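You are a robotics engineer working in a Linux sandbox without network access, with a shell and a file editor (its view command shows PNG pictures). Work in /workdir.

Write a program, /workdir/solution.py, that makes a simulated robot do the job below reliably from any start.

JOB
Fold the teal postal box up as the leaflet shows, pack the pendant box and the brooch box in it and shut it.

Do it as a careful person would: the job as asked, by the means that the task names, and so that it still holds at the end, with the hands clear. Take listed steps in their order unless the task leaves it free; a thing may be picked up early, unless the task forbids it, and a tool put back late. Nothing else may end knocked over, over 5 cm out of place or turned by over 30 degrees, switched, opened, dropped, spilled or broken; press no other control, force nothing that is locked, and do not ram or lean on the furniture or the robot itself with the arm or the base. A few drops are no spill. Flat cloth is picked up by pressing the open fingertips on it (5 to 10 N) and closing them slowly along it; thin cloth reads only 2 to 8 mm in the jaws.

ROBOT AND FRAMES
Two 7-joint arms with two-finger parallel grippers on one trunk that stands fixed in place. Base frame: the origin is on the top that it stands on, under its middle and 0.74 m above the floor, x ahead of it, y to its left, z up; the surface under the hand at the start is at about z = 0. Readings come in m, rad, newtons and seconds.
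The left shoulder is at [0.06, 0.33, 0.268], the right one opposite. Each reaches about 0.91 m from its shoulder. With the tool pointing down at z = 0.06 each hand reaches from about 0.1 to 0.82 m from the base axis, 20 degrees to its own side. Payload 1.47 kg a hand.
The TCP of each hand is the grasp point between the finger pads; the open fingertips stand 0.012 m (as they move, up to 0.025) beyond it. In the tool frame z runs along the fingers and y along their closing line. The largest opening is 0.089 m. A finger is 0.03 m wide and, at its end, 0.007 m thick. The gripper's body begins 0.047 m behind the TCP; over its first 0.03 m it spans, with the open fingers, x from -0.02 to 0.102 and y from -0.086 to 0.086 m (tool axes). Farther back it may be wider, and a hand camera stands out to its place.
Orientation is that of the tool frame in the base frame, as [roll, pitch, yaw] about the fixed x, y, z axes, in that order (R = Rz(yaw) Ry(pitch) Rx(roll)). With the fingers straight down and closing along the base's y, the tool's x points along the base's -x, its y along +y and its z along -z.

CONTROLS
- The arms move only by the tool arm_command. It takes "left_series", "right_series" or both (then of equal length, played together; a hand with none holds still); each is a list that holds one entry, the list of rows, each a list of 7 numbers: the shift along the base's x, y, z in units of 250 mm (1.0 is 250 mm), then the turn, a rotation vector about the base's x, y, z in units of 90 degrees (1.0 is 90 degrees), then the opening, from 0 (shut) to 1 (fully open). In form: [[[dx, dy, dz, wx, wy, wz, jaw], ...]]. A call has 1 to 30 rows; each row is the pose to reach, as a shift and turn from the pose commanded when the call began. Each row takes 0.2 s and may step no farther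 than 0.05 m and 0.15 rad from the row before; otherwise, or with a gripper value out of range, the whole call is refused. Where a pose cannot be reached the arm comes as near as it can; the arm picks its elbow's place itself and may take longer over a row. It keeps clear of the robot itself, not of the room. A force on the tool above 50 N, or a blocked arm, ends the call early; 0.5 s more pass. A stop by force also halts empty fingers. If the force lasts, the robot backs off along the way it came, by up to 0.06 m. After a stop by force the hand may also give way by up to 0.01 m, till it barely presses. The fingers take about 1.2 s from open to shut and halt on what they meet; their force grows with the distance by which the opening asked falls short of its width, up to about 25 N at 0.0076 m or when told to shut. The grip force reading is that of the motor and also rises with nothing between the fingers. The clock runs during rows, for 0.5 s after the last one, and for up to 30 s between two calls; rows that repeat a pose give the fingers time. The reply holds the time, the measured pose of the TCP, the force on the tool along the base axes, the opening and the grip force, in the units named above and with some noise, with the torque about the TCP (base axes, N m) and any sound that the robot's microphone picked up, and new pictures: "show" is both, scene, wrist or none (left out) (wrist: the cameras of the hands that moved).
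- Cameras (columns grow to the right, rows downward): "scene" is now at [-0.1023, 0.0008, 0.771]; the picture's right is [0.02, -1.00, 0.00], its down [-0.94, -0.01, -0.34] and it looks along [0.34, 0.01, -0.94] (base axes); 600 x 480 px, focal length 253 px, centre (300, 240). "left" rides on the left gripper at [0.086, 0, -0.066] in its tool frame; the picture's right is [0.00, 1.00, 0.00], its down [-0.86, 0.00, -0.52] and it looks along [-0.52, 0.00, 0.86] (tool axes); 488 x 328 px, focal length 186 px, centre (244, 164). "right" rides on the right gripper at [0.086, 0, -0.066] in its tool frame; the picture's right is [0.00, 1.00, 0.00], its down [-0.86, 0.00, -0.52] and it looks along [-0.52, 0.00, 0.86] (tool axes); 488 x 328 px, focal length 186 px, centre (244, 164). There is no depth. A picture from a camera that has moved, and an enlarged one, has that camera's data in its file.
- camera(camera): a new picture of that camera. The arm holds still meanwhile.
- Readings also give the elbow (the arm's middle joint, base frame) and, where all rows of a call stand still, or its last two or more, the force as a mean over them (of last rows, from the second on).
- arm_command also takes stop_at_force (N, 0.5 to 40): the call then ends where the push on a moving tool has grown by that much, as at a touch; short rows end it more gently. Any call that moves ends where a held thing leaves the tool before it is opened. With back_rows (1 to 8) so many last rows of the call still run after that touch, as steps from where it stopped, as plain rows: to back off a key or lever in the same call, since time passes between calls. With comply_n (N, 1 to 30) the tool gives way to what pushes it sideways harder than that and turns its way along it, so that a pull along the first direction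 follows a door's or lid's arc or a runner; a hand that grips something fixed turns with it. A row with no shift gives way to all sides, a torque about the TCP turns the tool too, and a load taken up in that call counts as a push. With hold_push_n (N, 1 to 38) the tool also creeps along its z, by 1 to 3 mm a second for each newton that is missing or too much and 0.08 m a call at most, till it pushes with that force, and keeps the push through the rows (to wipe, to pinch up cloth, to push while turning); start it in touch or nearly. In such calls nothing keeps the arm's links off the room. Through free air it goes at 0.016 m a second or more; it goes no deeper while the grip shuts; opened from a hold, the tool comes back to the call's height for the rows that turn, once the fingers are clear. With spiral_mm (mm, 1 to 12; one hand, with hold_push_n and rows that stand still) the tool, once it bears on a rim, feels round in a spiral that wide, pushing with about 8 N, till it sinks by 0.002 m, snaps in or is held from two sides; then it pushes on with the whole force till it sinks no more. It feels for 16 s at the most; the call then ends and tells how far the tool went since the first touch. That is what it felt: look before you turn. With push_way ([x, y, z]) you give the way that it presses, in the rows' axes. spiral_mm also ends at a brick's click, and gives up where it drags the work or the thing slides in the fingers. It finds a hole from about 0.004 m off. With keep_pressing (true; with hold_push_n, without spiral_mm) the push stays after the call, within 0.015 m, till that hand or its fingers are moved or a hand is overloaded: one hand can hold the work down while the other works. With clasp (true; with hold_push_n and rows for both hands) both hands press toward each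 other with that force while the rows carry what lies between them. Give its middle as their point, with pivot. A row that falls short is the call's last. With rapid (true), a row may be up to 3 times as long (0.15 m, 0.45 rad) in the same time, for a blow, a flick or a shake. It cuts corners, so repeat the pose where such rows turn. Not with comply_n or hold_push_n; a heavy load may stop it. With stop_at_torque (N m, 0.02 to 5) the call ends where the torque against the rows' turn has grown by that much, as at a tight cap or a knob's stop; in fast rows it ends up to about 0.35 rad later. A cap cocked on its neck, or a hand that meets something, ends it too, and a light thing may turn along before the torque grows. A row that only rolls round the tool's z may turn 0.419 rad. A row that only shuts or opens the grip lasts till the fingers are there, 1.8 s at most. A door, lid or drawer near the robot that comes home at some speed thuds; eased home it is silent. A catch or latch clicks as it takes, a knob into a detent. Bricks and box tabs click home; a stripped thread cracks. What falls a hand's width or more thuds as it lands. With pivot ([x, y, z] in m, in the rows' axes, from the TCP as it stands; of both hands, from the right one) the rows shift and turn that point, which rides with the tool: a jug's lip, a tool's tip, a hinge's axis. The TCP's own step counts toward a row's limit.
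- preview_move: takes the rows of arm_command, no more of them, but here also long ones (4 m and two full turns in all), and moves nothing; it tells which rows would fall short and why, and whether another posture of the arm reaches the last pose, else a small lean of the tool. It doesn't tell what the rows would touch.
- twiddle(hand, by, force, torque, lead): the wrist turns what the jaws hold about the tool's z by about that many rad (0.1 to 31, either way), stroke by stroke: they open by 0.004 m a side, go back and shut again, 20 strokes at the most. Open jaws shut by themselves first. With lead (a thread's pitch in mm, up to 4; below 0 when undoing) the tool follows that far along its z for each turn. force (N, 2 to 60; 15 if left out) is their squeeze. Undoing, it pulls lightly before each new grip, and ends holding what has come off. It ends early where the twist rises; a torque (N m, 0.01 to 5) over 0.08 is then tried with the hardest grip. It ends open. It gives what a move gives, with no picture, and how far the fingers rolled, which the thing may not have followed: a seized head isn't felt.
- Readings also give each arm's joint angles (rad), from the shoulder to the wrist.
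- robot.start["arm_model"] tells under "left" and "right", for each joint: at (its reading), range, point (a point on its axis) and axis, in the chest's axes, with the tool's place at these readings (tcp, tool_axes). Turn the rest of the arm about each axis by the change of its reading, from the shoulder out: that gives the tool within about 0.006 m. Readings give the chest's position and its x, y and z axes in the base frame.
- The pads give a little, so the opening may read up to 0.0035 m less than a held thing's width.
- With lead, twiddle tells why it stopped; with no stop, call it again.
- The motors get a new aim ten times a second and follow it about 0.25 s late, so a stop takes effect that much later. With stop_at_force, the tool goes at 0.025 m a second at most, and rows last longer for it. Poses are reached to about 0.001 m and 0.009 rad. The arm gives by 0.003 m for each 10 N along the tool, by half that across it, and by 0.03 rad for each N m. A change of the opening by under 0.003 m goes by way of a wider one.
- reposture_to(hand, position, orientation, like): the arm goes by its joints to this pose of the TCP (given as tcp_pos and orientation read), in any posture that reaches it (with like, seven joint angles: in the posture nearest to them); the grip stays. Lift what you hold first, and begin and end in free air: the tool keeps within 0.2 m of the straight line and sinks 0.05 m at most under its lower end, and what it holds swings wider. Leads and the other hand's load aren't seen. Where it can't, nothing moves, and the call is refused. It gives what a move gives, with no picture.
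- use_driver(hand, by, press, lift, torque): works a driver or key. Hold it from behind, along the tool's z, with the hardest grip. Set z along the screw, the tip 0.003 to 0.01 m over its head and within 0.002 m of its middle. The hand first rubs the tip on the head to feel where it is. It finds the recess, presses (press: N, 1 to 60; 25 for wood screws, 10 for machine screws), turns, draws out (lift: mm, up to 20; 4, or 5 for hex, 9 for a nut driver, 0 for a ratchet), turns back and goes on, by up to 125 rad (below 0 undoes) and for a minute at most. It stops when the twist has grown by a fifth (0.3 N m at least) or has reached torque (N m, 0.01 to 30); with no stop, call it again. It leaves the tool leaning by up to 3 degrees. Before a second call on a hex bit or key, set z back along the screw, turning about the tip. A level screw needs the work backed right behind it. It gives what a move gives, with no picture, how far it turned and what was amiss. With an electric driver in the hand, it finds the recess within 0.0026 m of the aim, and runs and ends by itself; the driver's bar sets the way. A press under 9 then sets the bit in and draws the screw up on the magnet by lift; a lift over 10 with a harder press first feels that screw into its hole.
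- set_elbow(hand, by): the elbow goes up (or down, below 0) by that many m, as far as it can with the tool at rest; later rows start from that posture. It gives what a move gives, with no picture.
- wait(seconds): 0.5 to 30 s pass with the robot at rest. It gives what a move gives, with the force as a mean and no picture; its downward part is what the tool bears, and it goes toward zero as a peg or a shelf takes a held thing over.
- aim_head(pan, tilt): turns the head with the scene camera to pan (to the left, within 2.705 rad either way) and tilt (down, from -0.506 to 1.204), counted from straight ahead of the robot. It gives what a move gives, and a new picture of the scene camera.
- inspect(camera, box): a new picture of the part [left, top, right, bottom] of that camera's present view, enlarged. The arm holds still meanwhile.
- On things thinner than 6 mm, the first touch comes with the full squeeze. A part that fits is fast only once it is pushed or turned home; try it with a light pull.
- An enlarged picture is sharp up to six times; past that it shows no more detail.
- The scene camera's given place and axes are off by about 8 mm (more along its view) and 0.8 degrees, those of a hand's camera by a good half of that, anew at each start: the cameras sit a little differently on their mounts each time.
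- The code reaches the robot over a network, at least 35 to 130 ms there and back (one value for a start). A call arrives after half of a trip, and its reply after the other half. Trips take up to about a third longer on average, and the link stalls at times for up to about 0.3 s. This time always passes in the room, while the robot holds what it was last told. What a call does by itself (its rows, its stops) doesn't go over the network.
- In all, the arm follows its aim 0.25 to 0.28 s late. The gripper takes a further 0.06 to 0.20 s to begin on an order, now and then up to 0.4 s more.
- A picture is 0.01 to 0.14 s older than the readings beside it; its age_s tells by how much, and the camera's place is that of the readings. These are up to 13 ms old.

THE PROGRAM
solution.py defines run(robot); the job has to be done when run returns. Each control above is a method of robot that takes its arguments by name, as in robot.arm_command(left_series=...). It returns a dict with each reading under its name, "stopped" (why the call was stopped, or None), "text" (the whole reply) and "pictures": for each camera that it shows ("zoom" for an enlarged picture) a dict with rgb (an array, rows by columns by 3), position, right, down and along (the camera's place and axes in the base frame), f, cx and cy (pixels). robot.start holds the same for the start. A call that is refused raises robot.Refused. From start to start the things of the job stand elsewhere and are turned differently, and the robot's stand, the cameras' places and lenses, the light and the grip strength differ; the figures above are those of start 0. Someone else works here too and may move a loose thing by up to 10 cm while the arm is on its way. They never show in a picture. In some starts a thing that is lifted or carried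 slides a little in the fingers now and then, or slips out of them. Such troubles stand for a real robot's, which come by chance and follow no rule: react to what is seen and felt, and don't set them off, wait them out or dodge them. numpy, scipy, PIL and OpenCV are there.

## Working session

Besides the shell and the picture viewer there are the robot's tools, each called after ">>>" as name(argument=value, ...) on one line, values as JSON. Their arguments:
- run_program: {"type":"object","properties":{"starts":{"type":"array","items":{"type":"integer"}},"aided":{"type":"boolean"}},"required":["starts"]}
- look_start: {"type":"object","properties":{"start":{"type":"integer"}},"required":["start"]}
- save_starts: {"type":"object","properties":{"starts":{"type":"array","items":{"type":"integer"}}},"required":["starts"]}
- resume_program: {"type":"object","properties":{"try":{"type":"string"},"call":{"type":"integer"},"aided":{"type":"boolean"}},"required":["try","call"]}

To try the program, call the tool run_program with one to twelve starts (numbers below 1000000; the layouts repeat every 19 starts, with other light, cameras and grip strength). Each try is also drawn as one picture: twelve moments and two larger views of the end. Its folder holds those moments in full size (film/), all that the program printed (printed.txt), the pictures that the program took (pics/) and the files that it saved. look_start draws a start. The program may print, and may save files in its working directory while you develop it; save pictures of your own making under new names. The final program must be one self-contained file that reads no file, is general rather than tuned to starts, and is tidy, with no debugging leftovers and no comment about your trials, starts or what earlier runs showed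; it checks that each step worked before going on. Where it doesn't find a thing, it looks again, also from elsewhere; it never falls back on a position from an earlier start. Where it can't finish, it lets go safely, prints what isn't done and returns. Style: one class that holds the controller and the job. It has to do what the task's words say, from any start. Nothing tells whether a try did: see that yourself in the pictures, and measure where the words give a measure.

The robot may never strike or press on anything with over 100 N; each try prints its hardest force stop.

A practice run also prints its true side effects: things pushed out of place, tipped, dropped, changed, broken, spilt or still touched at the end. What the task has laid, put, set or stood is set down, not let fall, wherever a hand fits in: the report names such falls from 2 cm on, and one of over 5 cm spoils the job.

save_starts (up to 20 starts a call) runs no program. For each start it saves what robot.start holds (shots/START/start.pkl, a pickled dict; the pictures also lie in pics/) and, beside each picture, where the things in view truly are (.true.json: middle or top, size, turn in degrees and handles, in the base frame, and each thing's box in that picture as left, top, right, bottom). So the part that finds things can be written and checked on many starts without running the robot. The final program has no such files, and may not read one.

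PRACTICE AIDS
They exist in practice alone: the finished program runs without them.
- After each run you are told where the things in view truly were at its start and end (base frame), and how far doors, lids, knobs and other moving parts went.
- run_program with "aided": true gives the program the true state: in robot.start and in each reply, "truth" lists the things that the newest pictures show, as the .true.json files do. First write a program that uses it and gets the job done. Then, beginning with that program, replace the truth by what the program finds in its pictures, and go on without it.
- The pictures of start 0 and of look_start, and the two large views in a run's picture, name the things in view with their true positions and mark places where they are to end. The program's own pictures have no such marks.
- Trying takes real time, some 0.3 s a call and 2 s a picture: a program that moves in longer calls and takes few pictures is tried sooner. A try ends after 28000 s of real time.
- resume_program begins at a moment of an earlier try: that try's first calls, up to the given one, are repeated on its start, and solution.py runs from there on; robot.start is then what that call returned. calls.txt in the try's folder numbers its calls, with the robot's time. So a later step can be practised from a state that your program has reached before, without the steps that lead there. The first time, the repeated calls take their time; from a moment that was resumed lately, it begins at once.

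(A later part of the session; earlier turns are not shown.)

```bash
cd /workdir; ls; ls src; wc -l src/*.py
```

```text
chk.py
dev.py
dims.py
exp.py
exp_all.py
exp_close.py
exp_front.py
exp_lid.py
exp_shut.py
gv.py
kin.py
kin_test.py
lib0.py
lib1.py
lib2.py
mk.sh
model.py
mosaic.py
old
outline.py
pics
runs
shots
solution.py
src
start0
t1.py
t2.py
t3.py
tile.py
topview.py
a_head.py
b_class.py
c_arms.py
d_shape.py
e_vision.py
  184 src/a_head.py
   30 src/b_class.py
  126 src/c_arms.py
   36 src/d_shape.py
  258 src/e_vision.py
  634 total
```

```bash
cd /workdir; cat src/a_head.py src/b_class.py src/c_arms.py
```

```text
"""Fold the teal postal box, pack the pendant box and the brooch box in it and shut it.

Lengths are in mm and angles in degrees; only joint angles are in rad. The box frame has its
origin under the middle of the box's floor, with u to the right, v toward the lid and z up. A
pose on the table is (x, y, yaw). A way point gives the middle between the fingertips, the
tool's axes and the opening.
"""
import itertools
import re
from collections import namedtuple
from functools import partial

import cv2
import numpy as np
from scipy import ndimage, optimize, sparse
from scipy.sparse.csgraph import dijkstra
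from scipy.spatial import cKDTree
from scipy.spatial.transform import Rotation

HANDS = ('left', 'right')
OTHER = {'left': 'right', 'right': 'left'}
SIDE = {'left': -1, 'right': 1}
OPEN = 89.0
UP = np.array([0.0, 0.0, 1.0])

TABLE = (1200, 800)
LEAFLET = (420, 193, 265, 134)  # width, depth, height, run of the sloping sheet
ITEMS = {'pendant box': (52, 78, 18), 'brooch box': (50, 50, 18)}
CARD = 3.0

Way = namedtuple('Way', 'tip axes opening')
Panel = namedtuple('Panel', 'parent hinge outward outline')
Solid = namedtuple('Solid', 'planes cut edges points')
View = namedtuple('View', 'camera position axes f centre shape colours hidden')


def cos(angle):
    return np.cos(np.radians(angle))


def sin(angle):
    return np.sin(np.radians(angle))


def ray(angle):
    return np.stack([cos(angle), sin(angle)], -1)


def turn(vector):
    """The rotation matrix of a rotation vector in degrees."""
    return Rotation.from_rotvec(np.radians(vector)).as_matrix()


def turn_between(first, second):
    """The rotation vector, in degrees, that takes the first axes to the second."""
    return np.degrees(Rotation.from_matrix(second @ np.swapaxes(first, -1, -2)).as_rotvec())


def spin(yaw):
    return turn(np.multiply.outer(yaw, UP))


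def wrap(angle, period=360):
    return (angle + period / 2) % period - period / 2


def tool(camera, toward=0, lean=0):
    """Tool axes: fingers down, the hand camera at a bearing, the top leaning toward another."""
    return turn(lean * np.r_[ray(toward + 90), 0]) @ spin(camera) @ np.diag([1.0, -1.0, -1.0])


def way(point, axes, opening, corner=(0, 0)):
    """The way point that puts a corner (tool x, y) of the fingertips' plane on a point."""
    return Way(np.asarray(point, float) - axes[:, :2] @ corner, axes, opening)


def raised(point, height):
    return point._replace(tip=np.r_[point.tip[:2], height])


def place(points, pose):
    """Points of a thing in the base frame, for one pose or an array of them."""
    pose = np.asarray(pose, float)
    return points @ np.swapaxes(spin(pose[..., 2]), -1, -2) + (pose * [1, 1, 0])[..., None, :]


def local(points, pose):
    return (points - [pose[0], pose[1], 0]) @ spin(pose[2])


def placed(point, pose):
    return Way(place(point.tip[None], pose)[..., 0, :], spin(pose[..., 2]) @ point.axes,
               point.opening)


def between(first, second, share):
    return Way(first.tip + share * (second.tip - first.tip),
               turn(share * turn_between(first.axes, second.axes)) @ first.axes,
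               first.opening + share * (second.opening - first.opening))


def finger_reach(opening):
    """How far the fingertips stand beyond the TCP; they swing on 55 mm links."""
    return np.sqrt(55 ** 2 - (opening / 2 - 9.035) ** 2) - 30.04


def block_distance(points, middle, half):
    beyond = np.abs(points - middle) - half
    return np.linalg.norm(np.maximum(beyond, 0), axis=-1) + np.minimum(beyond.max(-1), 0)


def gap(first, second):
    """The least gap between two sets of balls (x, y, z, radius)."""
    first, second = first[..., :, None, :], second[..., None, :, :]
    apart = np.linalg.norm(first[..., :3] - second[..., :3], axis=-1)
    return (apart - first[..., 3] - second[..., 3]).min((-1, -2))


def blank():
    """The panels of the flat blank, each with the crease that joins it to its parent."""
    def mirrored(half):
        return half + [(-u, v) for u, v in half[::-1]]

    panels = {
        'floor': Panel(None, (0, 64), 270, mirrored([(86.5, -64), (86.5, 64)])),
        'front wall': Panel('floor', (0, -64), 270, mirrored([(87.5, -64), (87.5, -109.2)])),
        'wall top': Panel('front wall', (0, -109.2), 270,
                          mirrored([(86, -109.2), (86, -115.7)])),
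        'inner wall': Panel('wall top', (0, -115.7), 270,
                            mirrored([(83.5, -115.7), (81, -158.5)])),
        'back wall': Panel('floor', (0, 64), 90, mirrored([(86, 64), (86, 109.3)])),
        'lid': Panel('back wall', (0, 109.3), 90, mirrored([(82, 109.3), (82, 227)])),
        'flap': Panel('lid', (0, 227), 90, mirrored([(76, 227), (65.5, 264)]))}
    for name, s in SIDE.items():
        side, outward = f'{name} side', 90 - 90 * s
        panels[side] = Panel('floor', (86.5 * s, 0), outward, [
            (u * s, v) for u, v in [(86.5, -61), (131, -61), (131, 61), (86.5, 61)]])
        for ear, t, tip in (('front', -1, 119), ('back', 1, 113)):
            panels[f'{name} {ear} ear'] = Panel(side, (109 * s, 61 * t), 180 - 90 * t, [
                (u * s, v * t) for u, v in
                [(89.5, 61), (129.5, 61), (129.5, tip - 20), (120.5, tip), (89.5, tip)]])
        panels[f'{name} wing'] = Panel('lid', (82 * s, 181), outward, [
            (u * s, v) for u, v in
            [(82, 115), (94, 120), (104, 130), (118.5, 156), (118.5, 206), (82, 220)]])
    return panels


def solid(outline, height, creases=()):
    """A convex prism: its planes, which of them show cut card, and samples of its shape."""
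    corners = np.array(outline, float)
    planes, cut, edges = [(0, 0, 1, height), (0, 0, -1, 0)], [False, False], []
    for first, second in zip(corners, np.roll(corners, -1, 0)):
        length = np.linalg.norm(second - first)
        along = (second - first) / length
        normal = np.array([along[1], -along[0]])
        normal *= np.sign(normal @ (first - corners.mean(0)))
        planes.append((*normal, 0, normal @ first))
        cut.append(bool(creases) and not any(
            np.abs((np.array([first, second]) - hinge) @ ray(outward)).max() < 0.1
            for hinge, outward in creases))
        count = int(length / 4) + 1
        edges += [(*(first + along * length * (i + 0.5) / count), z, *along, 0)
                  for i in range(count) for z in (0, height)]
    low, high = corners.min(0), corners.max(0)
    grid = np.array(list(itertools.product(
        *(np.linspace(a + 1, b - 1, int((b - a) / 18) + 2) for a, b in zip(low, high)), [height])))
    planes = np.array(planes, float)
    inside = (grid @ planes[:, :3].T <= planes[:, 3]).all(1)
    return Solid(planes, np.array(cut), np.array(edges), grid[inside])


PANELS = blank()
SOLIDS = {name: solid(panel.outline, CARD, [(other.hinge, other.outward)
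                                            for other in PANELS.values()
                                            if other is panel or other.parent == name])
          for name, panel in PANELS.items()}
SOLIDS.update({name: solid([(a / 2, b / 2), (-a / 2, b / 2), (-a / 2, -b / 2), (a / 2, -b / 2)], c)
               for name, (a, b, c) in ITEMS.items()})


class Setback(Exception):
    """A step didn't go as planned."""


class BoxFolder:
    """The controller of both arms, and the job."""

    def __init__(self, robot):
        self.robot = robot
        self.reading = robot.start
        self.arms = {hand: self.read_arm(hand) for hand in HANDS}
        self.aim = {hand: self.measured(hand) for hand in HANDS}
        self.mounts = {camera: np.zeros(6) for camera in ('scene', *HANDS)}
        self.greys = {camera: (np.zeros(2), 120) for camera in self.mounts}
        self.table = np.array([100.0, 0.0, 90.0])
        self.edge_heights = np.zeros(4)
        self.leaflet = None
        self.poses = {}
        self.folds = dict.fromkeys(PANELS, 0.0)
        self.reared = False

    @property
    def pose(self):
        return self.poses['postal box']

    def joints(self, hand):
        return np.array([self.reading[f'{hand}_joint angles']])

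    def measured(self, hand):
        axes = Rotation.from_euler('xyz', self.reading[f'{hand}_orientation']).as_matrix()
        opening = np.clip(self.reading[f'{hand}_gripper_width'] * 1000, 0, OPEN)
        tcp = np.array(self.reading[f'{hand}_tcp_pos']) * 1000
        return Way(tcp + axes[:, 2] * finger_reach(opening), axes, opening)

    # Arms and clearances

    def read_arm(self, hand):
        model, chest = self.robot.start['arm_model'][hand], self.robot.start['chest position']
        points = (np.array(model['point']) + chest) * 1000
        axes = np.array(model['axis'])
        axes /= np.linalg.norm(axes, axis=1, keepdims=True)
        twists = np.zeros((7, 4, 4))
        twists[:, :3, :3] = np.cross(np.eye(3), axes[:, None])
        twists[:, :3, 3] = np.cross(points, axes)
        end = np.eye(4)
        end[:3, :3] = Rotation.from_matrix(np.transpose(model['tool_axes'])).as_matrix()
        end[:3, 3] = (np.array(model['tcp']) + chest) * 1000
        return {'points': points, 'axes': axes, 'twists': twists, 'end': end,
                'at': np.array(model['at']), 'range': np.array(model['range'])}

    def links(self, hand, joints):
        """Points and directions of the joints' axes, the TCP and the tool's axes."""
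        arm, frame, points, axes = self.arms[hand], np.eye(4), [], []
        for i, twist in enumerate(arm['twists']):
            angle = (joints[:, i] - arm['at'][i])[:, None, None]
            frame = frame @ (np.eye(4) + np.sin(angle) * twist
                             + (1 - np.cos(angle)) * (twist @ twist))
            points.append(frame[:, :3, :3] @ arm['points'][i] + frame[:, :3, 3])
            axes.append(frame[:, :3, :3] @ arm['axes'][i])
        frame = frame @ arm['end']
        return np.stack(points, 1), np.stack(axes, 1), frame[:, :3, 3], frame[:, :3, :3]

    def follow(self, hand, joints, point, rounds=3, free=np.ones(7)):
        """Joint angles at a way point, by least joint motion, as the robot itself moves."""
        tcp = point.tip - point.axes[..., 2] * finger_reach(point.opening)
        for done in range(rounds + 1):
            points, axes, at, now = self.links(hand, joints)
            miss = np.c_[(tcp - at) / 1000, np.radians(turn_between(now, point.axes))]
            if done == rounds or np.abs(miss).max() < 3e-4:
                break
            rates = np.concatenate([np.cross(axes, at[:, None] - points) / 1000, axes], 2)
            rates *= free[:, None]
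            square = np.swapaxes(rates, 1, 2) @ rates + 1e-5 * np.eye(6)
            step = (rates @ np.linalg.solve(square, miss[..., None]))[..., 0]
            joints = joints + step * np.minimum(1, 0.4 / np.abs(step).max(1, keepdims=True))
        return joints, np.abs(miss).max(1) < 4e-3

    def posture(self, hand, point, style=(0, 0)):
        """Joint angles at a way point; style is the elbow's swivel and the forearm's roll."""
        tip, axes = np.reshape(point.tip, (-1, 3)), np.reshape(point.axes, (-1, 3, 3))
        out = tip - 270 * axes[:, :, 2] - self.arms[hand]['points'][0]
        bearing = np.arctan2(out[:, 1], out[:, 0])
        far = np.hypot(out[:, 0], out[:, 1])
        joints = np.zeros((len(tip), 7))
        joints[:, 0] = SIDE[hand] * bearing - style[0]
        joints[:, 1] = np.interp(far, (200, 700), (-0.4, 0.8))
        joints[:, 2], joints[:, 4] = style
        joints[:, 3] = np.interp(far, (200, 700), (2.9, 1.4))
        joints[:, 5] = np.interp(far, (200, 700), (0.6, 1.0))
        camera = np.arctan2(axes[:, 1, 0], axes[:, 0, 0])
        joints[:, 6] = SIDE[hand] * (bearing - camera) + style[1]
        joints, found = self.follow(hand, joints, Way(tip, axes, point.opening), 12,
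                                    np.arange(7) != 2)
        joints[:, ::2] = wrap(joints[:, ::2], 2 * np.pi)
        return joints, found

    def joint_room(self, hand, joints):
        """What is left, in rad, before the nearest joint limit."""
        low, high = self.arms[hand]['range'].T
        room = np.minimum(joints - low, high - joints)
        room[..., 3] *= 2
        return room.min(-1)

    @staticmethod
    def hand_balls(point):
        """Balls that fill the gripper; the first four are the fingers."""
        half, back = point.opening / 2, finger_reach(point.opening)
        balls = [(0, s * (half + 4), -z, 15) for z in (12, 34) for s in (-1, 1)]
        balls += [(0, s * (half + 24), -54, 18) for s in (-1, 1)]
        balls += [(0, s * (half / 2 + 32), -back - 55, 20) for s in (-1, 1)]
        balls += [(x, y, z - back, r) for x, y, z, r in (
            (1, -24, -73, 28), (1, 24, -73, 28), (1, -22, -102, 30), (1, 22, -102, 30),
            (0, 0, -132, 42), (0, 0, -172, 42), (0, 0, -212, 43), (0, 0, -254, 44),
            (-42, 0, -93, 21), (-42, 0, -110, 21), (88, 0, -83, 27), (54, 0, -108, 20))]
        balls = np.array(balls, float)
        middles = balls[:, :3] @ np.swapaxes(point.axes, -1, -2) + point.tip[..., None, :]
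        return np.concatenate([middles, balls[:, 3:] + 0 * middles[..., :1]], -1)

    def arm_balls(self, hand, joints):
        """Balls that fill the arm; the first five are its foot and shoulder."""
        points, axes, _, _ = self.links(hand, joints)
        shoulder, upper, elbow, wrist = (points[:, i] for i in (1, 2, 3, 4))
        hump, along = -SIDE[hand] * axes, SIDE[hand] * axes[:, 4]
        balls = [(shoulder - UP * z, r) for z, r in ((245, 62), (170, 52), (90, 54), (0, 58))]
        balls += [(shoulder - 85 * hump[:, 1], 56),
                  (0.7 * shoulder + 0.3 * upper - 75 * hump[:, 1], 58),
                  (0.5 * shoulder + 0.5 * upper - 25 * hump[:, 1], 58), (0.2 * shoulder + 0.8 * upper, 52),
                  (elbow, 56), (elbow + 75 * hump[:, 3], 60),
                  (wrist - 270 * along + 35 * hump[:, 3], 58)]
        balls += [(wrist - d * along, 46) for d in (210, 160, 110)]
        balls += [(wrist - 60 * along + 35 * hump[:, 5], 44), (wrist + 55 * hump[:, 5], 42),
                  (wrist, 42)]
        return np.stack([np.c_[middle, np.full(len(joints), r)] for middle, r in balls], 1)

    def balls_now(self, hand):
        return np.r_[self.arm_balls(hand, self.joints(hand))[0],
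                     self.hand_balls(self.measured(hand))]

    def leaflet_distance(self, points):
        width, depth, height, run = LEAFLET
        a, b, z = np.moveaxis(local(points, self.leaflet), -1, 0)
        front = (z * run - b * height) / np.hypot(run, height)
        beyond = np.stack([np.abs(a) - width / 2, np.max([front, b - depth, z - height], 0)])
        return np.linalg.norm(np.maximum(beyond, 0), axis=0) + np.minimum(beyond.max(0), 0)

    def beyond_edges(self, points):
        """How far points lie beyond the table's four edges."""
        a, b, _ = np.moveaxis(local(points, self.table), -1, 0)
        return np.stack([a, b, -a, -b], -1) - np.tile(TABLE, 2) / 2

    def room(self, balls):
        """The gap between balls and the walls, the leaflet and the camera pole."""
        points = balls[..., :3]
        from_pole, z = np.hypot(points[..., 0], points[..., 1]), points[..., 2]
        over_edges = np.maximum(-self.beyond_edges(points), z[..., None] - self.edge_heights)
        nearest = np.min([over_edges.min(-1), self.leaflet_distance(points), from_pole - 18,
                          np.maximum(from_pole - 52, z - 42),
                          block_distance(points, (-15, 0, 105), (87, 26, 17))], 0)
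        return (nearest - balls[..., 3]).min(-1)
```

```bash
cd /workdir; cat src/d_shape.py src/e_vision.py
```

```text
    # The shapes of the things

    def frames(self, thing, pose, folds=None):
        """The axes and origin, in the base frame, of each rigid part of a thing."""
        whole = spin(pose[2]), np.array([pose[0], pose[1], 0.0])
        if thing != 'postal box':
            return {thing: whole}
        folds = {**self.folds, **(folds or {})}
        folds['floor'] = folds['back wall'] if self.reared else 0
        frames = {}
        for name, panel in PANELS.items():
            axes, origin = frames.get(panel.parent, whole)
            bent = axes @ turn(folds[name] * np.r_[ray(panel.outward - 90), 0])
            frames[name] = bent, origin + (axes - bent) @ [*panel.hinge, CARD / 2]
        return frames

    def surface(self, thing, pose=(0, 0, 0), folds=None):
        return np.concatenate([SOLIDS[name].points @ axes.T + origin
                               for name, (axes, origin) in self.frames(thing, pose, folds).items()])

    @staticmethod
    def shows_face(frames, eye, rays):
        """Which rays first meet a coloured face, rather than a cut edge or nothing."""
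        depth, face = np.full(len(rays), np.inf), np.zeros(len(rays), bool)
        for name, (axes, origin) in frames.items():
            planes = SOLIDS[name].planes
            normals = planes[:, :3] @ axes.T
            rate = rays @ normals.T + 1e-12
            reach = (planes[:, 3] - normals @ (eye - origin)) / rate
            entries = np.where(rate < 0, reach, -np.inf)
            entry = entries.max(1)
            hit = (entry > 0) & (entry < np.minimum(depth, np.where(rate > 0, reach, np.inf).min(1)))
            depth[hit] = entry[hit]
            face[hit] = ~SOLIDS[name].cut[entries[hit].argmax(1)]
        return face

    # Vision

    def eye(self, view, mount=None):
        """A camera's place and axes, corrected for the way it sits on its mount."""
        mount = self.mounts[view.camera] if mount is None else mount
        return view.position + mount[3:] @ view.axes, turn(mount[:3]) @ view.axes

    def project(self, view, points, mount=None):
        position, axes = self.eye(view, mount)
        seen = (points - position) @ axes.T
        return view.centre + view.f * seen[..., :2] / np.maximum(seen[..., 2:], 1e-3)

    def rays(self, view, pixels=None):
        if pixels is None:
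            pixels = np.stack(np.indices(view.shape)[::-1], -1)
        flat = (pixels - view.centre) / view.f
        rays = np.concatenate([flat, np.ones_like(flat[..., :1])], -1) @ self.eye(view)[1]
        return rays / np.linalg.norm(rays, axis=-1, keepdims=True)

    def on_table(self, view):
        """Which pixels look toward the table top."""
        position, rays = self.eye(view)[0], self.rays(view)
        ground = position - rays * position[2] / np.minimum(rays[..., 2:], -1e-3)
        return self.beyond_edges(ground).max(-1) < -10

    @staticmethod
    def sample(image, pixels, outside=0):
        flat = np.clip(pixels, -1e4, 1e4).reshape(-1, 2)
        return ndimage.map_coordinates(image, flat.T[::-1], np.float32, order=1, cval=outside
                                       ).reshape(pixels.shape[:-1])

    def see(self, camera, picture=None):
        """A picture as maps of the colours that matter, and of what the robot hides."""
        picture = picture or self.call('camera', camera=camera)['pictures'][camera]
        view = View(camera, np.array(picture['position']) * 1000,
                    np.array([picture[axis] for axis in ('right', 'down', 'along')]),
                    picture['f'], np.array([picture['cx'], picture['cy']]) - 0.5,
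                    picture['rgb'].shape[:2], None, None)
        position, rays = self.eye(view)[0], self.rays(view).astype(np.float32)
        balls = [ball for hand in HANDS for ball in self.balls_now(hand)]
        balls += [(0, 0, z, 22) for z in range(20, 680, 20)]
        balls += [(x, 0, 105, 33) for x in range(-80, 60, 25)] + [(0, 0, 5, 56)]
        hidden = np.zeros(view.shape, bool)
        for *middle, radius in balls:
            middle = np.float32(middle - position)
            if middle @ middle > (radius + 15) ** 2:
                hidden |= rays @ middle > np.sqrt(middle @ middle - (radius + 2) ** 2)

        rgb = cv2.GaussianBlur(picture['rgb'].astype(np.float32), (0, 0), 0.7) + 6
        tint = np.log(rgb[..., [0, 2]] / rgb[..., 1:2])
        plain = (np.abs(tint).max(-1) < 0.2) & ~hidden & (rgb.max(-1) < 255)
        top = plain & self.on_table(view)
        if top.sum() > 2000:
            self.greys[camera] = np.median(tint[top], 0), np.median(rgb[top, 1])
        grey, brightness = self.greys[camera]
        red, blue = np.moveaxis(tint - grey, -1, 0)
        dark = (rgb.max(-1) < 0.3 * brightness) & (np.maximum(abs(red), abs(blue)) < 0.2)
        hidden |= ndimage.binary_dilation(ndimage.binary_opening(dark, iterations=2), iterations=3)
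        soft_red, soft_blue = (cv2.GaussianBlur(part, (0, 0), 1.2) for part in (red, blue))
        pale = (np.abs(soft_red - 0.02) < 0.07) & (rgb.max(-1) < 258)
        colours = {
            'postal box': np.clip((blue - red - 2 * np.abs(blue)) / 0.5 - 0.05, 0, 1),
            'pendant box': np.clip((-blue - 0.04) / 0.13, 0, 1) * (np.abs(red - 0.03) < 0.16),
            'brooch box': np.clip(np.minimum(red / 0.28, blue / 0.36), 0, 1),
            'grey': pale & (np.abs(soft_blue) < 0.035),
            'beige': pale & (np.abs(soft_blue + 0.1) < 0.055),
            'green': (soft_red < -0.12) & (soft_blue < -0.15),
            'wood': (soft_red > 0.12) & (soft_blue < -0.2)}
        return view._replace(colours={k: v.astype(np.float32) for k, v in colours.items()},
                             hidden=hidden)

    def covered(self, view, points, grow):
        """The pixels of the convex shape spanned by some points."""
        mask = np.zeros(view.shape, np.uint8)
        pixels = self.project(view, points)
        pixels = pixels[np.abs(pixels).max(1) < 1e4]
        if len(pixels) > 2:
            cv2.fillConvexPoly(mask, cv2.convexHull(pixels.round().astype(np.int32)), 1)
        return cv2.dilate(mask, np.ones((2 * grow + 1,) * 2)) > 0

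    def leaflet_points(self, steps=21):
        width, _, height, run = LEAFLET
        return np.array([(a * width, b * run, b * height) for a in np.linspace(-0.5, 0.5, steps)
                         for b in np.linspace(0, 1, steps * 2 // 3)])

    def masked(self, view, thing):
        """The view with the other known things hidden too."""
        hidden = view.hidden.copy()
        if self.leaflet is not None:
            hidden |= self.covered(view, place(self.leaflet_points(), self.leaflet), 2)
        for item in ITEMS:
            if item != thing and self.poses.get(item) is not None:
                hidden |= self.covered(view, self.surface(item, self.poses[item]), 4)
        return view._replace(hidden=hidden)

    def search(self, evidence, points, middle, spans, steps):
        """The pose that puts points on the best evidence in the views, and how good that is."""
        best, spans, steps = np.array(middle, float), np.array(spans), np.array(steps, float)
        for level in range(3):
            poses = best + np.array(list(itertools.product(
                *(step * np.arange(-(span // step), span // step + 1)
                  for span, step in zip(spans, steps)))))
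            few = points[::max(1, len(points) * len(poses) // 3_000_000)]
            scores = np.zeros(len(poses))
            for view, image in evidence:
                distance = np.linalg.norm(view.position - [best[0], best[1], 0])
                image = cv2.GaussianBlur(np.float32(image), (0, 0),
                                         0.5 + 0.4 * steps[0] * view.f / distance)
                scores += self.sample(image, self.project(view, place(few, poses))).mean(1)
            best, spans, steps = poses[scores.argmax()], 1.4 * steps, steps / 3
        return best, scores.max()

    def find_table(self, views):
        """The table top, and how high whatever stands beyond each of its edges."""
        cell, half = 8, 150
        ground = np.dstack([*(np.indices((2 * half + 1,) * 2)[::-1] - half) * cell,
                            np.zeros((2 * half + 1,) * 2)])
        seen = {colour: np.max([self.sample(view.colours[colour] * ~view.hidden,
                                            self.project(view, ground)) for view in views], 0)
                for colour in ('grey', 'beige', 'green', 'wood')}
        evidence = seen['grey'] - 0.7 * seen['beige'] - 2 * (seen['green'] + seen['wood'])
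        fits = []
        for yaw in range(0, 180):
            twist = cv2.getRotationMatrix2D((half, half), yaw, 1)
            sums = cv2.blur(cv2.warpAffine(evidence, twist, evidence.shape),
                            (TABLE[0] // cell + 1, TABLE[1] // cell + 1),
                            borderType=cv2.BORDER_CONSTANT)
            _, score, _, spot = cv2.minMaxLoc(sums)
            fits.append((score, *(spin(yaw)[:2, :2] @ (np.array(spot) - half) * cell), yaw))
        self.table = np.array(max(fits)[1:])
        beyond = self.beyond_edges(ground)
        for edge in range(4):
            strip = (np.abs(beyond[..., edge] - 90) < 60) & (np.sort(beyond)[..., -2] < 0)
            wall, bench, drop = (seen[colour][strip].sum() for colour in ('beige', 'green', 'wood'))
            self.edge_heights[edge] = -1000 if drop > max(wall, bench) else \
                250 if bench > wall else 3000

    def find_leaflet(self, views):
        evidence = []
        for view in views:
            sheet = np.maximum(view.colours['beige'], view.colours['postal box'])
            image = np.where(self.on_table(view), sheet, view.colours['postal box'])
            image -= view.colours['grey'] + view.colours['green'] + view.colours['wood']
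            known = ~view.hidden & ~self.covered(view, self.surface('postal box', self.pose), 1)
            evidence.append((view, image * known))
        pose, score = self.search(evidence, self.leaflet_points(), self.table,
                                  (560, 560, 180), (35, 35, 12))
        self.leaflet = pose if score > 0.1 else None

    def find(self, thing, views):
        """Search the whole table for a thing; its pose, or None."""
        views, evidence, blobs = [self.masked(view, thing) for view in views], [], []
        points = self.surface(thing)
        for view in views:
            colour = view.colours[thing] * (self.on_table(view) | (thing == 'postal box'))
            evidence.append((view, (2 * colour - 1) * ~view.hidden))
            solidly = ndimage.binary_opening(colour * ~view.hidden > 0.6, iterations=2)
            _, _, stats, middles = cv2.connectedComponentsWithStats(np.uint8(solidly))
            position = self.eye(view)[0]
            for area, line in zip(stats[1:, 4], self.rays(view, middles[1:])):
                reach = (points[:, 2].mean() - position[2]) / line[2]
                blobs.append((area * reach ** 2, position + reach * line))
        size = np.abs(points[:, :2]).max()
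        fits = [self.search(evidence, points, (*middle[:2], 0), (0.6 * size, 0.6 * size, 180),
                            (size / 14 + 2, size / 14 + 2, 10))
                for _, middle in sorted(blobs, key=lambda blob: -blob[0])[:3]]
        fits = [self.refine(thing, views, pose) for pose, score in fits if score > 0.15]
        pose, _, quality = max(fits, key=lambda fit: fit[2], default=(None, None, 0))
        return pose if quality > 0.5 else None

    def outline(self, view, frames):
        """Samples of a thing's edges at which its colour should begin or end in a view."""
        names = np.concatenate([[name] * len(SOLIDS[name].edges) for name in frames])
        edges = np.concatenate([SOLIDS[name].edges for name in frames])
        pixels = self.project(view, self.carried(frames, names, edges[:, :3]))
        along = self.project(view, self.carried(frames, names, edges[:, :3] + edges[:, 3:])) - pixels
        across = along[:, ::-1] * [1, -1] / (np.linalg.norm(along, axis=1, keepdims=True) + 1e-9)
        keep = np.flatnonzero(self.sample(view.hidden, pixels, 1) < 0.01)
        ahead, behind = (self.shows_face(frames, self.eye(view)[0],
                                         self.rays(view, pixels[keep] + s * across[keep]))
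                         for s in (0.6, -0.6))
        across[keep[behind]] *= -1
        keep = keep[ahead != behind]
        return names[keep], edges[keep, :3], pixels[keep], across[keep]

    @staticmethod
    def carried(frames, names, points):
        moved = np.empty_like(points)
        for name, (axes, origin) in frames.items():
            mine = names == name
            moved[mine] = points[mine] @ axes.T + origin
        return moved

    def match(self, view, thing, pixels, inward, reach):
        """How far inward the colour really begins at each sample, and how sharply."""
        shifts = np.arange(-reach - 2, reach + 2.1, 0.5)
        line = pixels[:, None] + shifts[:, None] * inward[:, None]
        profile = self.sample(view.colours[thing], line, np.nan)
        profile[self.sample(view.hidden, line) > 0] = np.nan
        rise, shifts = np.nan_to_num(profile[:, 4:] - profile[:, :-4]), shifts[2:-2]
        peak = (rise * np.exp(-0.5 * (shifts / reach) ** 2))[:, 2:-2].argmax(1) + 2
        weights = np.maximum(rise, 1e-6) ** 2 * (np.abs(shifts - shifts[peak, None]) < 1.6)
        return weights @ shifts / weights.sum(1), rise[np.arange(len(peak)), peak]

    def refine(self, thing, views, pose, free=(), calibrate=False, reaches=(12, 6, 3, 2)):
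        """Fit a thing's pose and free creases, and maybe the mounts, to the edges in views.

        Gives the pose, the creases' angles and the share of the edges that were met.
        """
        cameras = sorted({view.camera for view in views}) if calibrate else []
        start = np.r_[pose, [self.folds[name] for name in free]]
        start = np.concatenate([start] + [np.zeros(6) for _ in cameras])
        doubt = np.r_[15, 15, 8, [8] * len(free), np.tile([0.5] * 3 + [5] * 3, len(cameras))]
        values = start.copy()
        count = 3 + len(free)

        def frames(values):
            return self.frames(thing, values[:3], dict(zip(free, values[3:count])))

        def misses(values, samples):
            mounts, now = dict(zip(cameras, values[count:].reshape(-1, 6))), frames(values)
            return np.concatenate([
                ((self.project(view, self.carried(now, names, points), mounts.get(view.camera))
                  - targets) * inward).sum(1) for view, names, points, targets, inward in samples])

        for reach in reaches:
            samples, expected = [], 1
            self.mounts.update(zip(cameras, values[count:].reshape(-1, 6)))
            for view in views:
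                names, points, pixels, inward = self.outline(view, frames(values))
                shift, rise = self.match(view, thing, pixels, inward, reach)
                met, expected = rise > 0.15, expected + len(names)
                samples.append((view, names[met], points[met],
                                (pixels + shift[:, None] * inward)[met], inward[met]))
            miss = misses(values, samples)
            rates = np.stack([(misses(values + step, samples) - miss) / step.sum()
                              for step in np.diag(doubt / 100)], 1)
            step = np.zeros(len(values))
            for _ in range(8):
                weights = 0.25 / (1 + ((miss + rates @ step) * 4 / reach) ** 2)
                step = -np.linalg.solve((rates.T * weights) @ rates + np.diag(doubt ** -2.0),
                                        (rates.T * weights) @ miss + (values - start) / doubt ** 2)
            values = values + step
        self.mounts.update(zip(cameras, values[count:].reshape(-1, 6)))
        quality = (np.abs(miss + rates @ step) < 1.2).sum() / max(expected, 25)
        return values[:3], dict(zip(free, values[3:count])), quality

    def likeliest(self, views, shapes):
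        """Which of some shapes (angles of creases) the postal box shows in the views."""
        def support(shape):
            frames, total = self.frames('postal box', self.pose, shape), 0
            for view in views:
                _, _, pixels, inward = self.outline(view, frames)
                rise = self.match(view, 'postal box', pixels, inward, 1.5)[1]
                total += (np.minimum(rise, 0.4) - 0.15).sum()
            return total
        return max(shapes, key=support)
```

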